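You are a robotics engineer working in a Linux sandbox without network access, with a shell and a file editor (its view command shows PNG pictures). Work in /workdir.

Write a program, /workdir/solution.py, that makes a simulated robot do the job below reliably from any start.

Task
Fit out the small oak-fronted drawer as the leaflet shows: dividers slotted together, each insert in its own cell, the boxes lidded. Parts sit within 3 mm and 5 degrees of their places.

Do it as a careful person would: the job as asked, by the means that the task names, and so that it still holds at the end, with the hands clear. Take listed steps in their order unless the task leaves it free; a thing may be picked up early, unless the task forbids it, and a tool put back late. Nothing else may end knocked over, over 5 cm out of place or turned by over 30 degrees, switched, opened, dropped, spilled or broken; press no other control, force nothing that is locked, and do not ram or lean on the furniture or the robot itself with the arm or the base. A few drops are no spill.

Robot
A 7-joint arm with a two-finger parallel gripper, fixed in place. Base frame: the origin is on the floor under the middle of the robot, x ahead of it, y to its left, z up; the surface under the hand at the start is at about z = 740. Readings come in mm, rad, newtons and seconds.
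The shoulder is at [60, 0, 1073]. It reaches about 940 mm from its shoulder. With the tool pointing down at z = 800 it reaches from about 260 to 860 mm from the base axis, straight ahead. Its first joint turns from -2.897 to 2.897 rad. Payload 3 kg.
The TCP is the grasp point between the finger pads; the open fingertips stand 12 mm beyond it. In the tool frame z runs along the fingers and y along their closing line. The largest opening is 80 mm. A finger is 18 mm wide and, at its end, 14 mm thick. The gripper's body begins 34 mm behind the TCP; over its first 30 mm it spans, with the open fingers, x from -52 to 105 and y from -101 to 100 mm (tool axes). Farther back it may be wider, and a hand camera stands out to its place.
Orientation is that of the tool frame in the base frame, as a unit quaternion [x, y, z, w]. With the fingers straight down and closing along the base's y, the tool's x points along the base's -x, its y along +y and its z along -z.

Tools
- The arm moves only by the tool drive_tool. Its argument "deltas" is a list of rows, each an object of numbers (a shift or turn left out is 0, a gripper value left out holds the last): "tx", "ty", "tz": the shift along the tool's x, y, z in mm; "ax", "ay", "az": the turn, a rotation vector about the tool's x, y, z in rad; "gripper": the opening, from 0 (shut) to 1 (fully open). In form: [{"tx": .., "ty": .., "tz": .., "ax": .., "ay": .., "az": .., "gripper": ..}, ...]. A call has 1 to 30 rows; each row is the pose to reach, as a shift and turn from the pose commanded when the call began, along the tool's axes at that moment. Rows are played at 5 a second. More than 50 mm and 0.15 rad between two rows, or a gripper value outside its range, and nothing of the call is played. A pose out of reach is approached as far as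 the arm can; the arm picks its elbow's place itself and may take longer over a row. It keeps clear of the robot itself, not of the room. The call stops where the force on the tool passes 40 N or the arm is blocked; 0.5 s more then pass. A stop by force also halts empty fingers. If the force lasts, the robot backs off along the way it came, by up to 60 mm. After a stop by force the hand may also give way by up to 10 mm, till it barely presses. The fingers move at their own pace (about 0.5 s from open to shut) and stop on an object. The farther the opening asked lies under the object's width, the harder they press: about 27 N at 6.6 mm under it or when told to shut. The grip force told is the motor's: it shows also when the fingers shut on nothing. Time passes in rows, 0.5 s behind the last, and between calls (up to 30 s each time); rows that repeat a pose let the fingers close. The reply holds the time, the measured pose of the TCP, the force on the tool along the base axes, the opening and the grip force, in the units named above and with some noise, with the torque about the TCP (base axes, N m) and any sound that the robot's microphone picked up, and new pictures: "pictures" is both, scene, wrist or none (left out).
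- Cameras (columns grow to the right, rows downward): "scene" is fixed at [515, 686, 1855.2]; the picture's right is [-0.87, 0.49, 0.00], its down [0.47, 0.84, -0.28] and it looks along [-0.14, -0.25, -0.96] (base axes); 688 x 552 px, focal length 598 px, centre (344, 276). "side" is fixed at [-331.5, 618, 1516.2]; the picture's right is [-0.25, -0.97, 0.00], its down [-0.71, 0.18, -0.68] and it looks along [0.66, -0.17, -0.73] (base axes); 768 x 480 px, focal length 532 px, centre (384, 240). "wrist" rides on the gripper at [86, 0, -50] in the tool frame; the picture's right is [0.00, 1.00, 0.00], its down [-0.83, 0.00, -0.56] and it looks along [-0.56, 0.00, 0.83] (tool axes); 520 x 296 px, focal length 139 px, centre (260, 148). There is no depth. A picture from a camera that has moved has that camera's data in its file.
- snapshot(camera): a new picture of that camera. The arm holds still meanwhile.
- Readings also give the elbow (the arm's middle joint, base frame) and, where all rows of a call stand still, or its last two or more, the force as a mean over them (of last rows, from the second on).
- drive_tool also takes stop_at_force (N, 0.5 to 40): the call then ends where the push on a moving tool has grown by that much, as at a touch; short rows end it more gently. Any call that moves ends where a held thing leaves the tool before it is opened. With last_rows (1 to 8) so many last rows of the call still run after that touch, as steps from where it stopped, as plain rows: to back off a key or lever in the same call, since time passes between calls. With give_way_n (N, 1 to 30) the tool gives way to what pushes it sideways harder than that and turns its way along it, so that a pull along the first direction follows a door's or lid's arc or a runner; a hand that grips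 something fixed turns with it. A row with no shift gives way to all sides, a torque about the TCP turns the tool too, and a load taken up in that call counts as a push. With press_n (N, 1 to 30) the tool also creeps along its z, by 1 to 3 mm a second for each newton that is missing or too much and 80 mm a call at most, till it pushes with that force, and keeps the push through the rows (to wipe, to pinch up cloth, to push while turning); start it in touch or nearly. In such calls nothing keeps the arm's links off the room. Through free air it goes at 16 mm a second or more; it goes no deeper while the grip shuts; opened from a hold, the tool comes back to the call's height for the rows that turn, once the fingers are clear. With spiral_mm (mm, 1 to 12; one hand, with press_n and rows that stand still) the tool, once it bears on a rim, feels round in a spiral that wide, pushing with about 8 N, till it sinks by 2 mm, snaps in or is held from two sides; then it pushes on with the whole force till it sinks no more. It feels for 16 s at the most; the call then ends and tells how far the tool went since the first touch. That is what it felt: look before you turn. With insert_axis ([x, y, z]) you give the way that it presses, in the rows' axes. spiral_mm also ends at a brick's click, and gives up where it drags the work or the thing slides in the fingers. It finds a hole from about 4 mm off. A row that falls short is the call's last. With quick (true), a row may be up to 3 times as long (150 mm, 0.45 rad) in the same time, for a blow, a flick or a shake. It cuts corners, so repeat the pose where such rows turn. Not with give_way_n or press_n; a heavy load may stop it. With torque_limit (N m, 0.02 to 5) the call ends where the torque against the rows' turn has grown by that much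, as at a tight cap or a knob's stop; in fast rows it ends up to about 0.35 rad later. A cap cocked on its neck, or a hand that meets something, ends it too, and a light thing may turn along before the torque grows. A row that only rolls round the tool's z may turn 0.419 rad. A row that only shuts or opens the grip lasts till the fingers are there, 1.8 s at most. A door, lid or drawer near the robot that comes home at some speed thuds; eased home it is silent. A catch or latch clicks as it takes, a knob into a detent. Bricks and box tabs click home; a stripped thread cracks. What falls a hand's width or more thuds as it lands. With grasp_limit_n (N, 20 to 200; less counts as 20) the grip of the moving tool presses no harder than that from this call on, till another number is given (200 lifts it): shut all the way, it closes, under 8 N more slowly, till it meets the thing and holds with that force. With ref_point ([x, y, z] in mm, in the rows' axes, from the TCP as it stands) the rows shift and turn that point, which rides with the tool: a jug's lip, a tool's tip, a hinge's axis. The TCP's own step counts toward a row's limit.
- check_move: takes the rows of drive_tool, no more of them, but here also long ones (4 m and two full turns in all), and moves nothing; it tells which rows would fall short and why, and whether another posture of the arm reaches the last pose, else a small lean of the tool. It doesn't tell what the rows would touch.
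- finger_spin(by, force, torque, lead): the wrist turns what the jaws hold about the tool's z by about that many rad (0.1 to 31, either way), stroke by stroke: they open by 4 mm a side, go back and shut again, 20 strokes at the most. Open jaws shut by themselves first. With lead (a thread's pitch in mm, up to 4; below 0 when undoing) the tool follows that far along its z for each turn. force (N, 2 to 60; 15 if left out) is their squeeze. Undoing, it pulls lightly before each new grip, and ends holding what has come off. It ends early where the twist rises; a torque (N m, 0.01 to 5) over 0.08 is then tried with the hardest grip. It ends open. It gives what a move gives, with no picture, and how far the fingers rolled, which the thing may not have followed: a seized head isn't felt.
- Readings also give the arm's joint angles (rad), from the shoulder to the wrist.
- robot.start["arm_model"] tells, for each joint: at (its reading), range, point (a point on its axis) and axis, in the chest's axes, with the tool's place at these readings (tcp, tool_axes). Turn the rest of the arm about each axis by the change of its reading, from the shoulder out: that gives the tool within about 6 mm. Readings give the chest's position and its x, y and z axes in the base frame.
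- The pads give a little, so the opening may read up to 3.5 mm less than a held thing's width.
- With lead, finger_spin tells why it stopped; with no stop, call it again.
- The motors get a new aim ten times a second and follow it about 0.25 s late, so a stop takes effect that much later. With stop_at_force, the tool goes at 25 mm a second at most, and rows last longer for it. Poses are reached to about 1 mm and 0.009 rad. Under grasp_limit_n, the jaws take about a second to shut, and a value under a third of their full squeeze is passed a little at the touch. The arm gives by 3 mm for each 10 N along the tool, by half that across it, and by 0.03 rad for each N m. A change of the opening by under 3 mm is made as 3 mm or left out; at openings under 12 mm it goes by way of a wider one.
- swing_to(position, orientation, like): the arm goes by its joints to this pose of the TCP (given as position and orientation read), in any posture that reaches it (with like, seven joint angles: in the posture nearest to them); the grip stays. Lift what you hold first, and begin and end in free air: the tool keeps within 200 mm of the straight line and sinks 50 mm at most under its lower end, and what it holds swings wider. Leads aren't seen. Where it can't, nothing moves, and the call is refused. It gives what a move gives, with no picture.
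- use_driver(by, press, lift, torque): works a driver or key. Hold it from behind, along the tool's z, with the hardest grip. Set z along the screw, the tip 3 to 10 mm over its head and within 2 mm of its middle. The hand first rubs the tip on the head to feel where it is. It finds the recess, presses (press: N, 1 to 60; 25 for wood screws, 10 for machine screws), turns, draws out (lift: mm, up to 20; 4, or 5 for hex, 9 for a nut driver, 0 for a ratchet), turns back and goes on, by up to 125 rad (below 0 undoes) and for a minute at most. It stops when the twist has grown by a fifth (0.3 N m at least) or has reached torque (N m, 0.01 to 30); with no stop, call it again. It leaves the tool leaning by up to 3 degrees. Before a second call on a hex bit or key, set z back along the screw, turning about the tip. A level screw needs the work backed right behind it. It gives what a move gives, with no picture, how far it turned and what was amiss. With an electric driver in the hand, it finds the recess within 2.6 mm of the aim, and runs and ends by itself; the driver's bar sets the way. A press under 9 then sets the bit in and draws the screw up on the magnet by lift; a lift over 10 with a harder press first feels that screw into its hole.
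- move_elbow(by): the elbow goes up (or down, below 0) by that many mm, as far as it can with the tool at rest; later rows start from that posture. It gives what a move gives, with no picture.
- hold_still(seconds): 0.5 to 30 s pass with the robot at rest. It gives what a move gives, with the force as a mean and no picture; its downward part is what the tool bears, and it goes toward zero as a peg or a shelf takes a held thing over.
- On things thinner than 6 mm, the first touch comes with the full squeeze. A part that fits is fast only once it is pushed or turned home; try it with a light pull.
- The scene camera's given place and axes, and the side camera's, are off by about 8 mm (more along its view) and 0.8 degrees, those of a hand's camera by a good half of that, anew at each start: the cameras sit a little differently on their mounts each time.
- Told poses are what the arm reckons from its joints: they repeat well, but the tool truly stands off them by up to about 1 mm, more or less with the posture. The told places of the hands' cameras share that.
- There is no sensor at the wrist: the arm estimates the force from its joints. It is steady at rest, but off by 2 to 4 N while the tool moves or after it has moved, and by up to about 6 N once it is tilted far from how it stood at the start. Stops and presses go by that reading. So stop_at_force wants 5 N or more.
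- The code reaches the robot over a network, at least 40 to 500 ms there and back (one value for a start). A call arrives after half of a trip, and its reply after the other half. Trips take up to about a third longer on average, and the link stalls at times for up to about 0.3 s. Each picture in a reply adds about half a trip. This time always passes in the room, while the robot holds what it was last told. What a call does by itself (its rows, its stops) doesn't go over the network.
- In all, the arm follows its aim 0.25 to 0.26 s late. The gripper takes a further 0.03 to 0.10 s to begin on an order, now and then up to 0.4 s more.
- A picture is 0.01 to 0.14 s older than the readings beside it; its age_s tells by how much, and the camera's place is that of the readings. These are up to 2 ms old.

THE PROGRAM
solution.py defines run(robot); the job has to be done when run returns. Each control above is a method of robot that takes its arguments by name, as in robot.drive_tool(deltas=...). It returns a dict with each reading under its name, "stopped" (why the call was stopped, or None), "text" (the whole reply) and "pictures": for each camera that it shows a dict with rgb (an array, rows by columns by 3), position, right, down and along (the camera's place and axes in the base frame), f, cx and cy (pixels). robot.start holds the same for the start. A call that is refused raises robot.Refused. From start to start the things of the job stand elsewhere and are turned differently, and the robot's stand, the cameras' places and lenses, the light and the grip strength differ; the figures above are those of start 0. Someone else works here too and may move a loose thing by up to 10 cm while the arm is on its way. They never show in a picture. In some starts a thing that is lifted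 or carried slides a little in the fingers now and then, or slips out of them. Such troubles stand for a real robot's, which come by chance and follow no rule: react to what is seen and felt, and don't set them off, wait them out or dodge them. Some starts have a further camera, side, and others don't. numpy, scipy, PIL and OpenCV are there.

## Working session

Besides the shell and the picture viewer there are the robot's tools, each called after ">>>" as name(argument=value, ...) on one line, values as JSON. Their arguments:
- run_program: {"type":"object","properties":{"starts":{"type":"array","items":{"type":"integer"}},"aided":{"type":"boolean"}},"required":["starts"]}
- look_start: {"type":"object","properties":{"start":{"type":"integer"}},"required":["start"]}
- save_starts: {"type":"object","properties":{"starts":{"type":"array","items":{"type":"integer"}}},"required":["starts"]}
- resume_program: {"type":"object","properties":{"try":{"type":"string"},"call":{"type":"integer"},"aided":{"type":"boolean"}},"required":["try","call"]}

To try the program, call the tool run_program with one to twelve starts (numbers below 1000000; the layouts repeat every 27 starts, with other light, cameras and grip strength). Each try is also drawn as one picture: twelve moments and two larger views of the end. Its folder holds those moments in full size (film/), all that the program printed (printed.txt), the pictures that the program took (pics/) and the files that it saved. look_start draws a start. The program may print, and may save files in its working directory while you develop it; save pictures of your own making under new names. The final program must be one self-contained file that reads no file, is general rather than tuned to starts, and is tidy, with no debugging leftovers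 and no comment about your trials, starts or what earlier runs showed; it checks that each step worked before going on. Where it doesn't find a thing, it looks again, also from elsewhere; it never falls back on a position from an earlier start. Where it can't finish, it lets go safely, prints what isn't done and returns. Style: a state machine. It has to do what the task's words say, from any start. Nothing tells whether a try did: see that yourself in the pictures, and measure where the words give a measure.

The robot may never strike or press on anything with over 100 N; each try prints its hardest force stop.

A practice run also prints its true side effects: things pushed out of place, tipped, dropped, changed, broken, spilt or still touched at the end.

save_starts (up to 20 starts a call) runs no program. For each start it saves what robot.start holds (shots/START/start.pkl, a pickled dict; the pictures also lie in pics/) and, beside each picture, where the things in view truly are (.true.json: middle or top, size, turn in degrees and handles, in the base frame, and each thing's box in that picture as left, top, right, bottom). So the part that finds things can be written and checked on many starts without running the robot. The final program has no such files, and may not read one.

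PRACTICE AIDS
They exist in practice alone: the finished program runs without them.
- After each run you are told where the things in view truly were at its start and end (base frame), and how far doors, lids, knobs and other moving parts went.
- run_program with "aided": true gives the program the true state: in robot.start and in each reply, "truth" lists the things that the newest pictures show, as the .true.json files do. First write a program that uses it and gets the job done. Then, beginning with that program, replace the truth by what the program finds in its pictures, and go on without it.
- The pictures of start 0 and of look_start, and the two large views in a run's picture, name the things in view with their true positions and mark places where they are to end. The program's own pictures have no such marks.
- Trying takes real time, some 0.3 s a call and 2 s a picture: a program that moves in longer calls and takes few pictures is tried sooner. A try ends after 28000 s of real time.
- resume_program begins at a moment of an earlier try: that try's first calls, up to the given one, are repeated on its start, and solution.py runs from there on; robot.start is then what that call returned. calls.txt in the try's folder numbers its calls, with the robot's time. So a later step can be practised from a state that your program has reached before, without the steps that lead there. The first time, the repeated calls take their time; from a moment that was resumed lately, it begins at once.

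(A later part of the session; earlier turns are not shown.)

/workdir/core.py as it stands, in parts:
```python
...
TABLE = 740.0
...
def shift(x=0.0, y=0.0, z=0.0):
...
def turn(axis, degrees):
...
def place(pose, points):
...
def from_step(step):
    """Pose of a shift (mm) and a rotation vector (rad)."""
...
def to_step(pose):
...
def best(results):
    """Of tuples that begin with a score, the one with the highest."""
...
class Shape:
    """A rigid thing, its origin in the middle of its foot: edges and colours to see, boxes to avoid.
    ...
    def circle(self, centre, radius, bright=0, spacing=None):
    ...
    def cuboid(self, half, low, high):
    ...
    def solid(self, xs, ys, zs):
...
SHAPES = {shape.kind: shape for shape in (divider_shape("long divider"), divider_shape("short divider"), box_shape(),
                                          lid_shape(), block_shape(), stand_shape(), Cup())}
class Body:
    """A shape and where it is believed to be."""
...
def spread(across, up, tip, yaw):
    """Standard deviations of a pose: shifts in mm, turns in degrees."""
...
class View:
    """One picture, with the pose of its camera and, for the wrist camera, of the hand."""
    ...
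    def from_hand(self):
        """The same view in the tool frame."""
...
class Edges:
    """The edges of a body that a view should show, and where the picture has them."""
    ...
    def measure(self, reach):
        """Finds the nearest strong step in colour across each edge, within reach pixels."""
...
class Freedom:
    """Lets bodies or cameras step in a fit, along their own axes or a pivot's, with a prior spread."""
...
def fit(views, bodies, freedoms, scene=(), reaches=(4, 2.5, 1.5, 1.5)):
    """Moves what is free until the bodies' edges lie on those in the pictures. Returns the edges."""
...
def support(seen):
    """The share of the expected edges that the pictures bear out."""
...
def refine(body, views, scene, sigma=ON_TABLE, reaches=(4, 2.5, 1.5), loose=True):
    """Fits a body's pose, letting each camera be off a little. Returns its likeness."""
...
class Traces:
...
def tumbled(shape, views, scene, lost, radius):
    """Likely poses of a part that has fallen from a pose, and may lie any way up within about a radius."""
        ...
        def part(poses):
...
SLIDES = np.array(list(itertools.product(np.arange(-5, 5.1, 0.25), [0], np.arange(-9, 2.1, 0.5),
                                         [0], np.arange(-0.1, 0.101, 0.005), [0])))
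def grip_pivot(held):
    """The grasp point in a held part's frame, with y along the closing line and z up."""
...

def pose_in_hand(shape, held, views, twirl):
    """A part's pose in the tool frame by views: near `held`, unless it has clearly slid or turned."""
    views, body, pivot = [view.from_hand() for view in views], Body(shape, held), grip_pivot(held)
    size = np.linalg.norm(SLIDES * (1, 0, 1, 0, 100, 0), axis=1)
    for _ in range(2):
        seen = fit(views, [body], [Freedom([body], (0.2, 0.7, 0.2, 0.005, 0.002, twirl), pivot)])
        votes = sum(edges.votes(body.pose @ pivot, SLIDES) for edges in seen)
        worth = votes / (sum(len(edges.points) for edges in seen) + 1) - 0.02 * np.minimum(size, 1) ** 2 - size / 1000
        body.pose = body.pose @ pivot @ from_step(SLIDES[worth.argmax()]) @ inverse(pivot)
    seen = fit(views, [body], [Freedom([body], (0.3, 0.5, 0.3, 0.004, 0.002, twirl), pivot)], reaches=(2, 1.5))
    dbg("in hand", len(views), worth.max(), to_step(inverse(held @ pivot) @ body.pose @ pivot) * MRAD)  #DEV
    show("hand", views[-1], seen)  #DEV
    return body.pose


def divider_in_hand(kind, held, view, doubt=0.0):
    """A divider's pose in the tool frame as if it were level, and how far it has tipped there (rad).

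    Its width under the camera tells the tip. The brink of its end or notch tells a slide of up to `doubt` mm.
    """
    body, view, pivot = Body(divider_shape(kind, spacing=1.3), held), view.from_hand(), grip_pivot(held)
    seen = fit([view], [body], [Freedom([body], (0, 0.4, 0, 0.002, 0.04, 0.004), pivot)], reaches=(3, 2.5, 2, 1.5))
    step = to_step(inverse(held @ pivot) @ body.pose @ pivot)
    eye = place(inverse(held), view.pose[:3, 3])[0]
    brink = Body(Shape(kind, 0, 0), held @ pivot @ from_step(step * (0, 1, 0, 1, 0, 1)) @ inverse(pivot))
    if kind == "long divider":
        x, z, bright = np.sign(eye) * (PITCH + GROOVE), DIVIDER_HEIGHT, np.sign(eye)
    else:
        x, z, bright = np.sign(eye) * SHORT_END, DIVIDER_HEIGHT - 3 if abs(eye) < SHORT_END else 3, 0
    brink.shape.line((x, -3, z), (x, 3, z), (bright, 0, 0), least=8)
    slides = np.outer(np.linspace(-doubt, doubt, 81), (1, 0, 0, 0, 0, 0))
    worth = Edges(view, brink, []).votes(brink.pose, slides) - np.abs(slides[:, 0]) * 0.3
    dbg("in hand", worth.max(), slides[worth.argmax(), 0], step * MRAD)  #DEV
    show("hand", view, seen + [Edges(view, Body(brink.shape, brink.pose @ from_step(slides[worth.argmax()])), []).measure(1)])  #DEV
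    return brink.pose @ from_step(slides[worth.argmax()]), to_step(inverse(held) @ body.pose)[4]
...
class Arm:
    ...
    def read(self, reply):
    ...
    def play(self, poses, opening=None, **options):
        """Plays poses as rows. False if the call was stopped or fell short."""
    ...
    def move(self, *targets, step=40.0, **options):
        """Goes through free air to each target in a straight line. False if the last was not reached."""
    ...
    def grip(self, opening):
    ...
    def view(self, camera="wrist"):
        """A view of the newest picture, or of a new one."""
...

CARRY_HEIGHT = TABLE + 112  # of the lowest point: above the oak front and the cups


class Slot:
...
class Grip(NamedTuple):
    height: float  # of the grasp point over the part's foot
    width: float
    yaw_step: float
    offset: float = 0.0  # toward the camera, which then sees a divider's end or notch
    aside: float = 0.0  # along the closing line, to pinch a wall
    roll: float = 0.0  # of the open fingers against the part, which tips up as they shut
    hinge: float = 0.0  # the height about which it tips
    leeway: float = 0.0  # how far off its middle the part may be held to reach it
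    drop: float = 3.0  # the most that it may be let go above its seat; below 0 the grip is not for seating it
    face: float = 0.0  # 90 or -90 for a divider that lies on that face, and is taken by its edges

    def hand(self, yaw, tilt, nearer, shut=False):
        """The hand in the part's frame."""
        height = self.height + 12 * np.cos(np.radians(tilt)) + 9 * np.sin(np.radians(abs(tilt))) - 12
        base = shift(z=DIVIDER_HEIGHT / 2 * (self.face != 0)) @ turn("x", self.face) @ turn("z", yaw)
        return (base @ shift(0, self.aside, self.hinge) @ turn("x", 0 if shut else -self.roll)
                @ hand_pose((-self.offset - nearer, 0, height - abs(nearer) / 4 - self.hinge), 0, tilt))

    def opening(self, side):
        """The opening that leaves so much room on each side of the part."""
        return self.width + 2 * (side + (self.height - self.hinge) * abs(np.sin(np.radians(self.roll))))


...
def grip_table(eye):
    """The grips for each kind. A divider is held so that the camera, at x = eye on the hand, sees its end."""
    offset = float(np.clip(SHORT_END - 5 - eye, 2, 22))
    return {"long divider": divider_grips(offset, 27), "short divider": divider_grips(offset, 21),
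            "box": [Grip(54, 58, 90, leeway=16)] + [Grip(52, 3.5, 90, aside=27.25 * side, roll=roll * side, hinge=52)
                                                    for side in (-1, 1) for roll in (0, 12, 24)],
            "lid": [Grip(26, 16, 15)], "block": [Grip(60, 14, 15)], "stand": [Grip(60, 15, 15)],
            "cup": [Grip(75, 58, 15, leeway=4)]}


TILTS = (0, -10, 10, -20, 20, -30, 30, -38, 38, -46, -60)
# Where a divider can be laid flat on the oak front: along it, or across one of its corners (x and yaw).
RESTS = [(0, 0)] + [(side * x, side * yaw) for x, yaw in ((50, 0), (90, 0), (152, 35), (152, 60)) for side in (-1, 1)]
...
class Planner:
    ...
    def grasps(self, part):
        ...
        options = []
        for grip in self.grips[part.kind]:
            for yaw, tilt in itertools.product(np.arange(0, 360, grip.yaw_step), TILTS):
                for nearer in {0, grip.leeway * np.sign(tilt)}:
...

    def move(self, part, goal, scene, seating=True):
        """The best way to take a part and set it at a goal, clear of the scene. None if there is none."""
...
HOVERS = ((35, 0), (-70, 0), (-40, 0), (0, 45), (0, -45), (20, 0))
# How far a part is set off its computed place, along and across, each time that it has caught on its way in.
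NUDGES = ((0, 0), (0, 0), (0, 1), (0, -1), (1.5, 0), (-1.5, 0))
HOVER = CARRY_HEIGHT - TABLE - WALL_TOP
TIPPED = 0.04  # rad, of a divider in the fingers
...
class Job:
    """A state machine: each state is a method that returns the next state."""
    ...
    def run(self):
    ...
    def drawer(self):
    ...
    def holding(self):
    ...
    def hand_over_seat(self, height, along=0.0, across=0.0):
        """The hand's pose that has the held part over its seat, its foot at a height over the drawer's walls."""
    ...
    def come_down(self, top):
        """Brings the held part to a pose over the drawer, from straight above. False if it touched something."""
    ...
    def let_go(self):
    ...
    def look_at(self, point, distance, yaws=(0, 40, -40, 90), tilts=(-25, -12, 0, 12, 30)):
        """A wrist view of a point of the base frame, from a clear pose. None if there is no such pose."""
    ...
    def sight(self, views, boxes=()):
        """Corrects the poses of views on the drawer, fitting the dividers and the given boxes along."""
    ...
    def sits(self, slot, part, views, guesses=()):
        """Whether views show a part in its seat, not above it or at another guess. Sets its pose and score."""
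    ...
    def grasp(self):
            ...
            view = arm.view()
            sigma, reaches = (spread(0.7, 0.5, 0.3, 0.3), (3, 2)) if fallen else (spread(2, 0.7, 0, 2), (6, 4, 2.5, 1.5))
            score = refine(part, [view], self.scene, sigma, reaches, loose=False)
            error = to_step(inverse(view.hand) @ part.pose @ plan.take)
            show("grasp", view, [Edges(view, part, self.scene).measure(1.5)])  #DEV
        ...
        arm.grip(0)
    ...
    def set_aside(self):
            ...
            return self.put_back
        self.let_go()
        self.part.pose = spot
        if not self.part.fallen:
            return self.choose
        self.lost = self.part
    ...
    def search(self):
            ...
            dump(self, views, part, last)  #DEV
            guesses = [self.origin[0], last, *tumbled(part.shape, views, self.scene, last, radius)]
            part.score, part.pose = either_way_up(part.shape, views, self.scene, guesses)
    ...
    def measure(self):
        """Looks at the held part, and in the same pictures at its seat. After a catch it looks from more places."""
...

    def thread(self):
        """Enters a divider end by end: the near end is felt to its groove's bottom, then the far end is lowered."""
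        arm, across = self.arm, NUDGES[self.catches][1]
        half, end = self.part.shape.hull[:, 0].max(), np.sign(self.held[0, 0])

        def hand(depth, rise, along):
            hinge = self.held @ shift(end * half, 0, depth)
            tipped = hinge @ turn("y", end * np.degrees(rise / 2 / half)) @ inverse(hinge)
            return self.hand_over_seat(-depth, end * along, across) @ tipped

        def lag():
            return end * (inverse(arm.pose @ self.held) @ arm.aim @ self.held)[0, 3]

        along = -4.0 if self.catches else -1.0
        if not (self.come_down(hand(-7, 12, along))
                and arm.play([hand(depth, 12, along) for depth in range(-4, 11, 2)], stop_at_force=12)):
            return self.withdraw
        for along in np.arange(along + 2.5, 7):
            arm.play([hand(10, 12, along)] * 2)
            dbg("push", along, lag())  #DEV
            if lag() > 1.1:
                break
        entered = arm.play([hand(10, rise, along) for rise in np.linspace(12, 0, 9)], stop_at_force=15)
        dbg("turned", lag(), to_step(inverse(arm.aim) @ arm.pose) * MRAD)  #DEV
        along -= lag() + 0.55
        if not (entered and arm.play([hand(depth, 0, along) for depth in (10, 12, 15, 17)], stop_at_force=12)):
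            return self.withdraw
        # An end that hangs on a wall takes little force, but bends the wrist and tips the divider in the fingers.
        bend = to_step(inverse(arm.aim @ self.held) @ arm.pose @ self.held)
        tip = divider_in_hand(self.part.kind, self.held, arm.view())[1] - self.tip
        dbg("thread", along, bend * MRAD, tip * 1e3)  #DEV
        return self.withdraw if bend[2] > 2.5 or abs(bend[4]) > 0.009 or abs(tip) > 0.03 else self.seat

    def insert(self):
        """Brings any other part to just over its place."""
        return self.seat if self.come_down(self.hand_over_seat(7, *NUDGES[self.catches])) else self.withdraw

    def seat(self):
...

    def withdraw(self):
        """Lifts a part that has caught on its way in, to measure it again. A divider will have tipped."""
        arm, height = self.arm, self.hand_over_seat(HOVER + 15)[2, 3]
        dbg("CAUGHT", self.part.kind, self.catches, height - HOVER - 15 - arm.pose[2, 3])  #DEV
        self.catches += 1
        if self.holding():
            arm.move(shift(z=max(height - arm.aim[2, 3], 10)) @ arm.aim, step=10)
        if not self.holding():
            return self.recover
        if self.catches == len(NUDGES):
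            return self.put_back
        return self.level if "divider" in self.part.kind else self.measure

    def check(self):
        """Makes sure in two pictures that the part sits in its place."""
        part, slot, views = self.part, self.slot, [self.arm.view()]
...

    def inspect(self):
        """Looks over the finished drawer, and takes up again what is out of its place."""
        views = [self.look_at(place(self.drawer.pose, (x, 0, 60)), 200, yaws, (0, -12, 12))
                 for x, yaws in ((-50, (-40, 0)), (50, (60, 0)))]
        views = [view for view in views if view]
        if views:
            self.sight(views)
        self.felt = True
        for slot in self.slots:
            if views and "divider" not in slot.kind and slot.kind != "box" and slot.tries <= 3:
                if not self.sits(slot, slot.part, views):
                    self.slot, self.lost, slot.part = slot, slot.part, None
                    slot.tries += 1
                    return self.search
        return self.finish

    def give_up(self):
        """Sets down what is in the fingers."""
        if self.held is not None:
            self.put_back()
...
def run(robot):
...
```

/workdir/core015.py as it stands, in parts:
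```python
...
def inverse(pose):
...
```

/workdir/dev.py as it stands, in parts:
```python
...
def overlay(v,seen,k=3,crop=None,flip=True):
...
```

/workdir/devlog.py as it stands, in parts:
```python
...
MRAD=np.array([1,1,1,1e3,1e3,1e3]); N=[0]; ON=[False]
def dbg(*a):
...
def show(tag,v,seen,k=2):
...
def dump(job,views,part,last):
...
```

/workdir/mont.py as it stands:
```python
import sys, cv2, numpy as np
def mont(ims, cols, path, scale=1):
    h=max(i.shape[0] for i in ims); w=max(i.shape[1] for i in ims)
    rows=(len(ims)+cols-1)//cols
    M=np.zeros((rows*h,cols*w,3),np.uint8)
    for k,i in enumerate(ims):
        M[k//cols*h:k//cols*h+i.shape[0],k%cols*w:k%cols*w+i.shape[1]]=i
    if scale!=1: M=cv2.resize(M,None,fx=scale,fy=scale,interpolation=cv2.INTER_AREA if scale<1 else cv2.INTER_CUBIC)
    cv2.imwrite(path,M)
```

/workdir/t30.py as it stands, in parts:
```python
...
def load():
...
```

View /workdir/v/a.png

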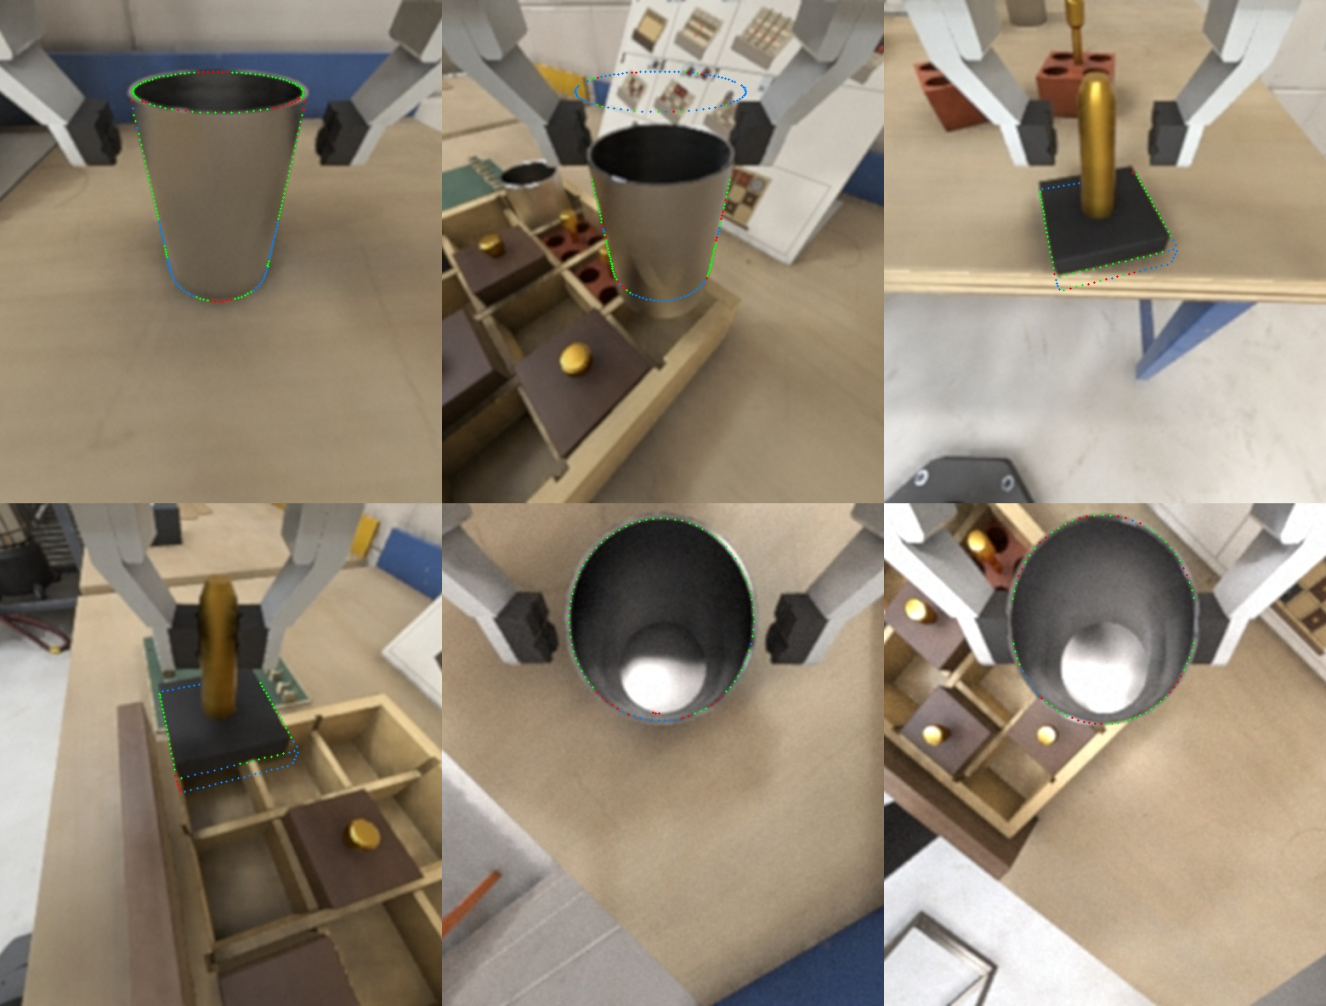

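```bash
cd /workdir && cat > dumphand.py <<'E'
import sys, pickle, importlib, numpy as np
core=importlib.import_module(sys.argv[1]); run=sys.argv[2]
class Refused(Exception): pass
class Fake:
    Refused=Refused
    def __init__(s,L): s.L=L; s.i=0; s.start=L[0][2]; s.log=[0]
    def __getattr__(s,n):
        def f(**k):
            s.i+=1
            if s.i>=len(s.L): raise SystemExit
            assert s.L[s.i][0]==n,(s.i,n,s.L[s.i][0]); return s.L[s.i][2]
        return f
L=pickle.load(open(f'runs/{run}/log.pkl','rb')); r=Fake(L); core.print=lambda *a:None
out=[]; old=core.pose_in_hand; job=core.Job(r)
def new(shape,held,views,twirl):
    res=old(shape,held,views,twirl)
    out.append(dict(kind=shape.kind,held=held,res=res,twirl=twirl,call=r.i,catches=job.catches,views=[dict(rgb=v.rgb,pose=v.pose,hic=v.hand_in_camera,f=v.focal,c=v.centre,riders=v.riders) for v in views])); return res
core.pose_in_hand=new
try: job.run()
finally: pickle.dump(out,open(f'states/hand_{run}.hp','wb'))
E
(export OMP_NUM_THREADS=1; (python3 dumphand.py core028 028_start211; python3 dumphand.py core028 028_start200; python3 dumphand.py core028 028_start207) & (python3 dumphand.py core028 028_start210; python3 dumphand.py core028 028_start206;python3 dumphand.py core028 028_start203) & wait) > dh.log 2>&1 &
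python3 - <<'E'
def sub(p,a,b,n=1):
    s=open(p).read(); assert s.count(a)>=1,(p,a); s=s.replace(a,b) if n==0 else s.replace(a,b,n); open(p,'w').write(s)
def span(p,a,b,new):
    s=open(p).read(); i=s.index(a); j=s.index(b,i); open(p,'w').write(s[:i]+new+s[j:])
J='src/70_job.py'; P='src/60_plan.py'; A='src/50_arm.py'; F='src/40_find.py'
span(J,'    def thread(self):','    def insert(self):','''    def thread(self):
        """Enters a divider end by end: the near end is felt to its groove's bottom, then the far end is lowered."""
        arm, half, end = self.arm, self.part.shape.hull[:, 0].max(), np.sign(self.held[0, 0])

        def hand(depth, rise, along, across=0.0):
            hinge = self.held @ shift(end * half, 0, depth)
            tipped = hinge @ turn("y", end * np.degrees(rise / 2 / half)) @ inverse(hinge)
            return self.hand_over_seat(-depth, end * along, across) @ tipped

        def enter(start, goal):
            """Sways on the way, so that an end that meets a groove's lip slips off it."""
            rows = enumerate(np.linspace(start, goal, 19))
            return arm.play([hand(*row, SWAY * np.sin(k * np.pi / 3)) for k, row in rows], stop_at_force=14)

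        def lag():
            return end * (inverse(arm.pose @ self.held) @ arm.aim @ self.held)[0, 3]

        if not (self.come_down(hand(-4, 12, -1)) and enter((-1, 12, -1), (10, 12, -1))):
            return self.withdraw
        for along in np.arange(1.5, 7):
            arm.play([hand(10, 12, along)] * 2)
            dbg("push", along, lag())  #DEV
            if lag() > 1.1:
                break
        entered = enter((10, 12, along), (10, 3, along)) and arm.play([hand(10, 0, along)] * 2, stop_at_force=14)
        dbg("turned", lag(), to_step(inverse(arm.aim) @ arm.pose) * MRAD)  #DEV
        along -= lag() + 0.55
        if not (entered and arm.play([hand(depth, 0, along) for depth in (10, 12, 15, 17)], stop_at_force=12)):
            return self.withdraw
        # An end that hangs on a wall takes little force, but bends the wrist and tips the divider in the fingers.
        bend = to_step(inverse(arm.aim @ self.held) @ arm.pose @ self.held)
        tip = divider_in_hand(self.part.kind, self.held, arm.view())[1]
        dbg("thread", along, bend * MRAD, (tip - self.tip) * 1e3)  #DEV
        tipped = min(abs(tip), abs(tip - self.tip)) > TIPPED
        return self.withdraw if tipped or bend[2] > 2.5 or abs(bend[4]) > 0.009 else self.seat

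''')
sub(J,"NUDGES = ((0, 0), (0, 0), (0, 1), (0, -1), (1.5, 0), (-1.5, 0))\n","NUDGES = ((0, 0), (0, 0), (0, 1.2), (0, -1.2), (1.5, 0), (-1.5, 0))\nSWAY = 1.3  # of a divider across its grooves, as it enters them\n")
sub(J,"# How far a part is set off","# How far an insert is set off")
span(J,'    def withdraw(self):','    def check(self):','''    def withdraw(self):
        """Lifts a part that has caught on its way in, to measure it again. A divider will have tipped."""
        arm, divider = self.arm, "divider" in self.part.kind
        depth = self.hand_over_seat(0)[2, 3] - arm.pose[2, 3]
        dbg("CAUGHT", self.part.kind, self.catches, depth)  #DEV
        self.catches += 1
        if self.holding():
            arm.move(shift(z=max(depth + HOVER + 15, 10)) @ arm.aim, step=10)
        if not self.holding():
            return self.recover
        if self.catches == len(NUDGES) or divider and depth > 20:
            return self.put_back
        return self.level if divider else self.measure

''')
span(J,'    def inspect(self):','    def give_up(self):','''    def inspect(self):
        """Looks over the dividers so far or over the finished drawer, and takes up again what is out of its place."""
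        views = [self.look_at(place(self.drawer.pose, (x, 0, 60)), 200, yaws, (0, -12, 12))
                 for x, yaws in ((-50, (-40, 0)), (50, (60, 0)))]
        views = [view for view in views if view]
        if views:
            self.sight(views)
        self.felt, finished = True, all(slot.part for slot in self.slots)
        for slot in self.slots:
            in_sight = slot.kind != "box" and "divider" not in slot.kind if finished else slot.part
            if views and in_sight and slot.tries <= 3:
                seat = slot.part.pose
                if not self.sits(slot, slot.part, views) or not finished and slot.part.score < 0.45:
                    self.slot, self.lost, slot.part = slot, slot.part, None
                    self.lost.pose, slot.tries = seat, slot.tries + 1
                    return self.search
        return self.finish if finished else self.choose

''')
sub(J,'''        self.let_go()
        return self.choose

    def recover''','''        self.let_go()
        return self.inspect if "divider" in part.kind and self.placed else self.choose

    def recover''')
sub(J,"guesses = [self.origin[0], last, *tumbled(part.shape, views, self.scene, last, radius)]","guesses = [self.origin[0]] * (part is self.part) + [last, *tumbled(part.shape, views, self.scene, last, radius)]")
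sub(J,"            guesses = [self.origin[0]] * (part is self.part) + [last, *tumbled(part.shape, views, self.scene, last, radius)]\n","""            guesses = [last, *tumbled(part.shape, views, self.scene, last, radius)]
            guesses += [self.origin[0]] if part is self.part else []
""")
sub(J,'''            sigma, reaches = (spread(0.7, 0.5, 0.3, 0.3), (3, 2)) if fallen else (spread(2, 0.7, 0, 2), (6, 4, 2.5, 1.5))
            score = refine(part, [view], self.scene, sigma, reaches, loose=False)
''','''            sigma = spread(0.7, 0.5, 0.3, 0.3) if fallen else spread(2, 0.7, 0, 2)
            score = refine(part, [view], self.scene, sigma, (3, 2) if fallen else (6, 4, 2.5, 1.5), loose=False)
''')
# cup grips
sub(P,"TILTS = (0, -10, 10, -20, 20, -30, 30, -38, 38, -46, -60)\n","")
sub(P,"CARRY_HEIGHT = TABLE + 112  # of the lowest point: above the oak front and the cups\n","CARRY_HEIGHT = TABLE + 112  # of the lowest point: above the oak front and the cups\nTILTS = (0, -10, 10, -20, 20, -30, 30, -38, 38, -46, -60)\n")
sub(P,"    face: float = 0.0  # 90 or -90 for a divider that lies on that face, and is taken by its edges\n","    face: float = 0.0  # 90 or -90 for a divider that lies on that face, and is taken by its edges\n    tilts: tuple = TILTS\n")
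sub(P,"itertools.product(np.arange(0, 360, grip.yaw_step), TILTS)","itertools.product(np.arange(0, 360, grip.yaw_step), grip.tilts)")
sub(P,'''"cup": [Grip(75, 58, 15, leeway=4)]}''','''"cup": [Grip(73, 58, 15, tilts=(0, -10, 10, -20, 20, 30, 38)),
                    Grip(75, 58, 15, leeway=4, drop=-1, tilts=(*TILTS, 46, 50))]}''')
sub(P,'''"""The grips for each kind. A divider is held so that the camera, at x = eye on the hand, sees its end."""''','''"""The grips for each kind.

    A divider is seated so that the camera, at x = eye on the hand, sees its end, and a cup so that it sees its side.
    """''')
span(F,'def pose_in_hand(','def divider_in_hand(','''def pose_in_hand(shape, held, views, twirl):
    """A part's pose in the tool frame by views: near `held`, unless it has clearly slid or turned."""
    views, pivot = [view.from_hand() for view in views], grip_pivot(held)
    size = np.linalg.norm(SLIDES * (1, 0, 1, 0, 100, 0), axis=1)
    doubt = 0.02 * np.minimum(size, 1) ** 2 + size / 1000

    def attempt(slide):
        body = Body(shape, held @ pivot @ shift(*slide) @ inverse(pivot))
        for _ in range(2):
            seen = fit(views, [body], [Freedom([body], (0.2, 0.7, 0.2, 0.005, 0.002, twirl), pivot)])
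            votes = sum(edges.votes(body.pose @ pivot, SLIDES) for edges in seen)
            worth = votes / (sum(len(edges.points) for edges in seen) + 1) - doubt
            body.pose = body.pose @ pivot @ from_step(SLIDES[worth.argmax()]) @ inverse(pivot)
        seen = fit(views, [body], [Freedom([body], (0.3, 0.5, 0.3, 0.004, 0.002, twirl), pivot)], reaches=(2, 1.5))
        dbg("   try", slide, support(seen), (to_step(inverse(held @ pivot) @ body.pose @ pivot) * MRAD).round(1))  #DEV
        return support(seen) - 0.06 * any(slide), body.pose

    score, pose = best(map(attempt, ((0, 0, 0), (0, 0, -9), (0, 0, -18), (-6, 0, 0), (6, 0, 0))))
    dbg("in hand", len(views), score, to_step(inverse(held @ pivot) @ pose @ pivot) * MRAD)  #DEV
    show("hand", views[-1], [Edges(views[-1], Body(shape, pose), []).measure(1.5)])  #DEV
    return pose


''')
E
./build.sh; cat > t58.py <<'E'
from dev import *
import core,glob,sys,copy
T=[]; core.dbg=lambda *a: T.append(a)
def mk(d):
    v=View(dict(rgb=d['rgb'],right=d['pose'][:3,0],down=d['pose'][:3,1],along=d['pose'][:3,2],position=d['pose'][:3,3],f=d['f'],cx=d['c'][0]+.5,cy=d['c'][1]+.5),np.eye(4)); v.hand_in_camera=d['hic']; v.riders=d['riders']; return v
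for f in sorted(glob.glob('states/hand_*.hp')):
    for e in pickle.load(open(f,'rb')):
        if e['catches']>1: continue
        T.clear(); p=pose_in_hand(SHAPES[e['kind']],e['held'],[mk(d) for d in e['views']],e['twirl']); pv=grip_pivot(e['held'])
        d=to_step(inverse(e['res']@pv)@p@pv)*MRAD; sc=[t[2] for t in T[:-1]]
        if np.abs(d[:3]).max()>.4 or max(sc[1:])>sc[0]+.02 or sc[0]<.4: print(f[-6:-3],e['call'],e['kind'],e['catches'],np.round(sc,2),'new',T[-1][3].round(1),'old',(to_step(inverse(e['held']@pv)@e['res']@pv)*MRAD)[[0,2,4]].round(1))
E
wait; cat dh.log | tail -3; python3 t58.py
```

```text
206 202 stand 0 [0.72 0.57 0.2  0.82 0.73] new [-1.5  0.7  2.9  2.9 -2.8 -1.9] old [0.1 0.1 0.5]
211 223 stand 0 [0.4  0.21 0.19 0.42 0.47] new [ 6.6 -0.3  0.6  0.6 -6.2  3. ] old [ 0.5  0.5 -1.1]
211 230 stand 1 [0.48 0.25 0.26 0.3  0.59] new [ 7.5  2.2  0.4  8.5 -5.5  6.1] old [ 0.1  0.3 -0.1]
211 327 cup 0 [0.29 0.65 0.65 0.22 0.23] new [  0.2  -0.1 -20.3  -0.6 -12.    0. ] old [0.  0.2 0.2]
211 334 cup 1 [0.27 0.66 0.67 0.21 0.2 ] new [ -0.   -0.1 -20.2   7.1  -1.6  -0. ] old [ 0.1 -0.1  6.4]
```

```bash
cd /workdir && cat > t59.py <<'E'
from dev import *
import core,glob
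exec(open('t58.py').read().split('for f in sorted')[0].split('import core,glob,sys,copy')[1])
ims=[]
for f in sorted(glob.glob('states/hand_*.hp')):
    for e in pickle.load(open(f,'rb')):
        if e['kind']!='stand' or e['catches']: continue
        v=mk(e['views'][0]).from_hand(); s=Shape('stand',13.5,90); s.cuboid(29,0,13.5); s.solid((-7,7),(-7,7),(13.5,72)); s.circle((0,0,13.5),9,spacing=1.2)
        ims.append(overlay(v,[Edges(v,Body(s,e['res']),[]).measure(1.5)],4,170))
mont(ims,4,'v/a.png',1)
E
rm -f v/a.png; python3 t59.py
```

```text
(no output)
```

View /workdir/v/a.png

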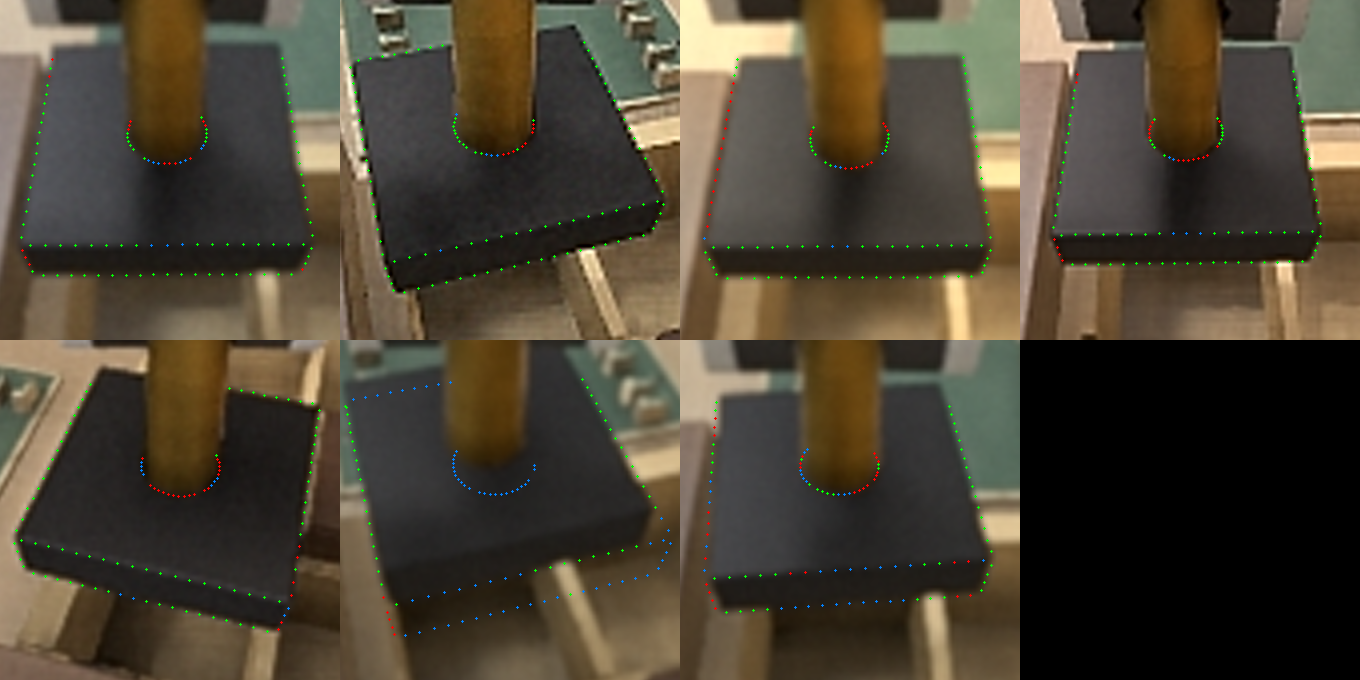

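```bash
cd /workdir && python3 - <<'E'
def sub(p,a,b,n=1):
    s=open(p).read(); assert s.count(a)>=1,(p,a); s=s.replace(a,b) if n==0 else s.replace(a,b,n); open(p,'w').write(s)
F='src/40_find.py'
sub(F,'''    score, pose = best(map(attempt, ((0, 0, 0), (0, 0, -9), (0, 0, -18), (-6, 0, 0), (6, 0, 0))))
''','''    score, pose = attempt((0, 0, 0))
    if score < 0.6:
        score, pose = best([(score, pose), *map(attempt, ((0, 0, -9), (0, 0, -18), (-6, 0, 0), (6, 0, 0)))])
''')
sub(F,'''        dbg("   try", slide, support(seen), (to_step(inverse(held @ pivot) @ body.pose @ pivot) * MRAD).round(1))  #DEV
''','')
E
./build.sh; echo '{"cap":650,"drop":{"long divider":0.25,"short divider":0.25,"box":0.15,"lid":0.15,"stand":0.3,"block":0.2,"cup":0.25}}' > devcfg.json
printf "import sys; sys.path.insert(0,'/workdir')\nfrom devrun import run\n" > solution.py; rm -rf src030; cp -r src src030; cp core.py core030.py
```

```text
(no output)
```

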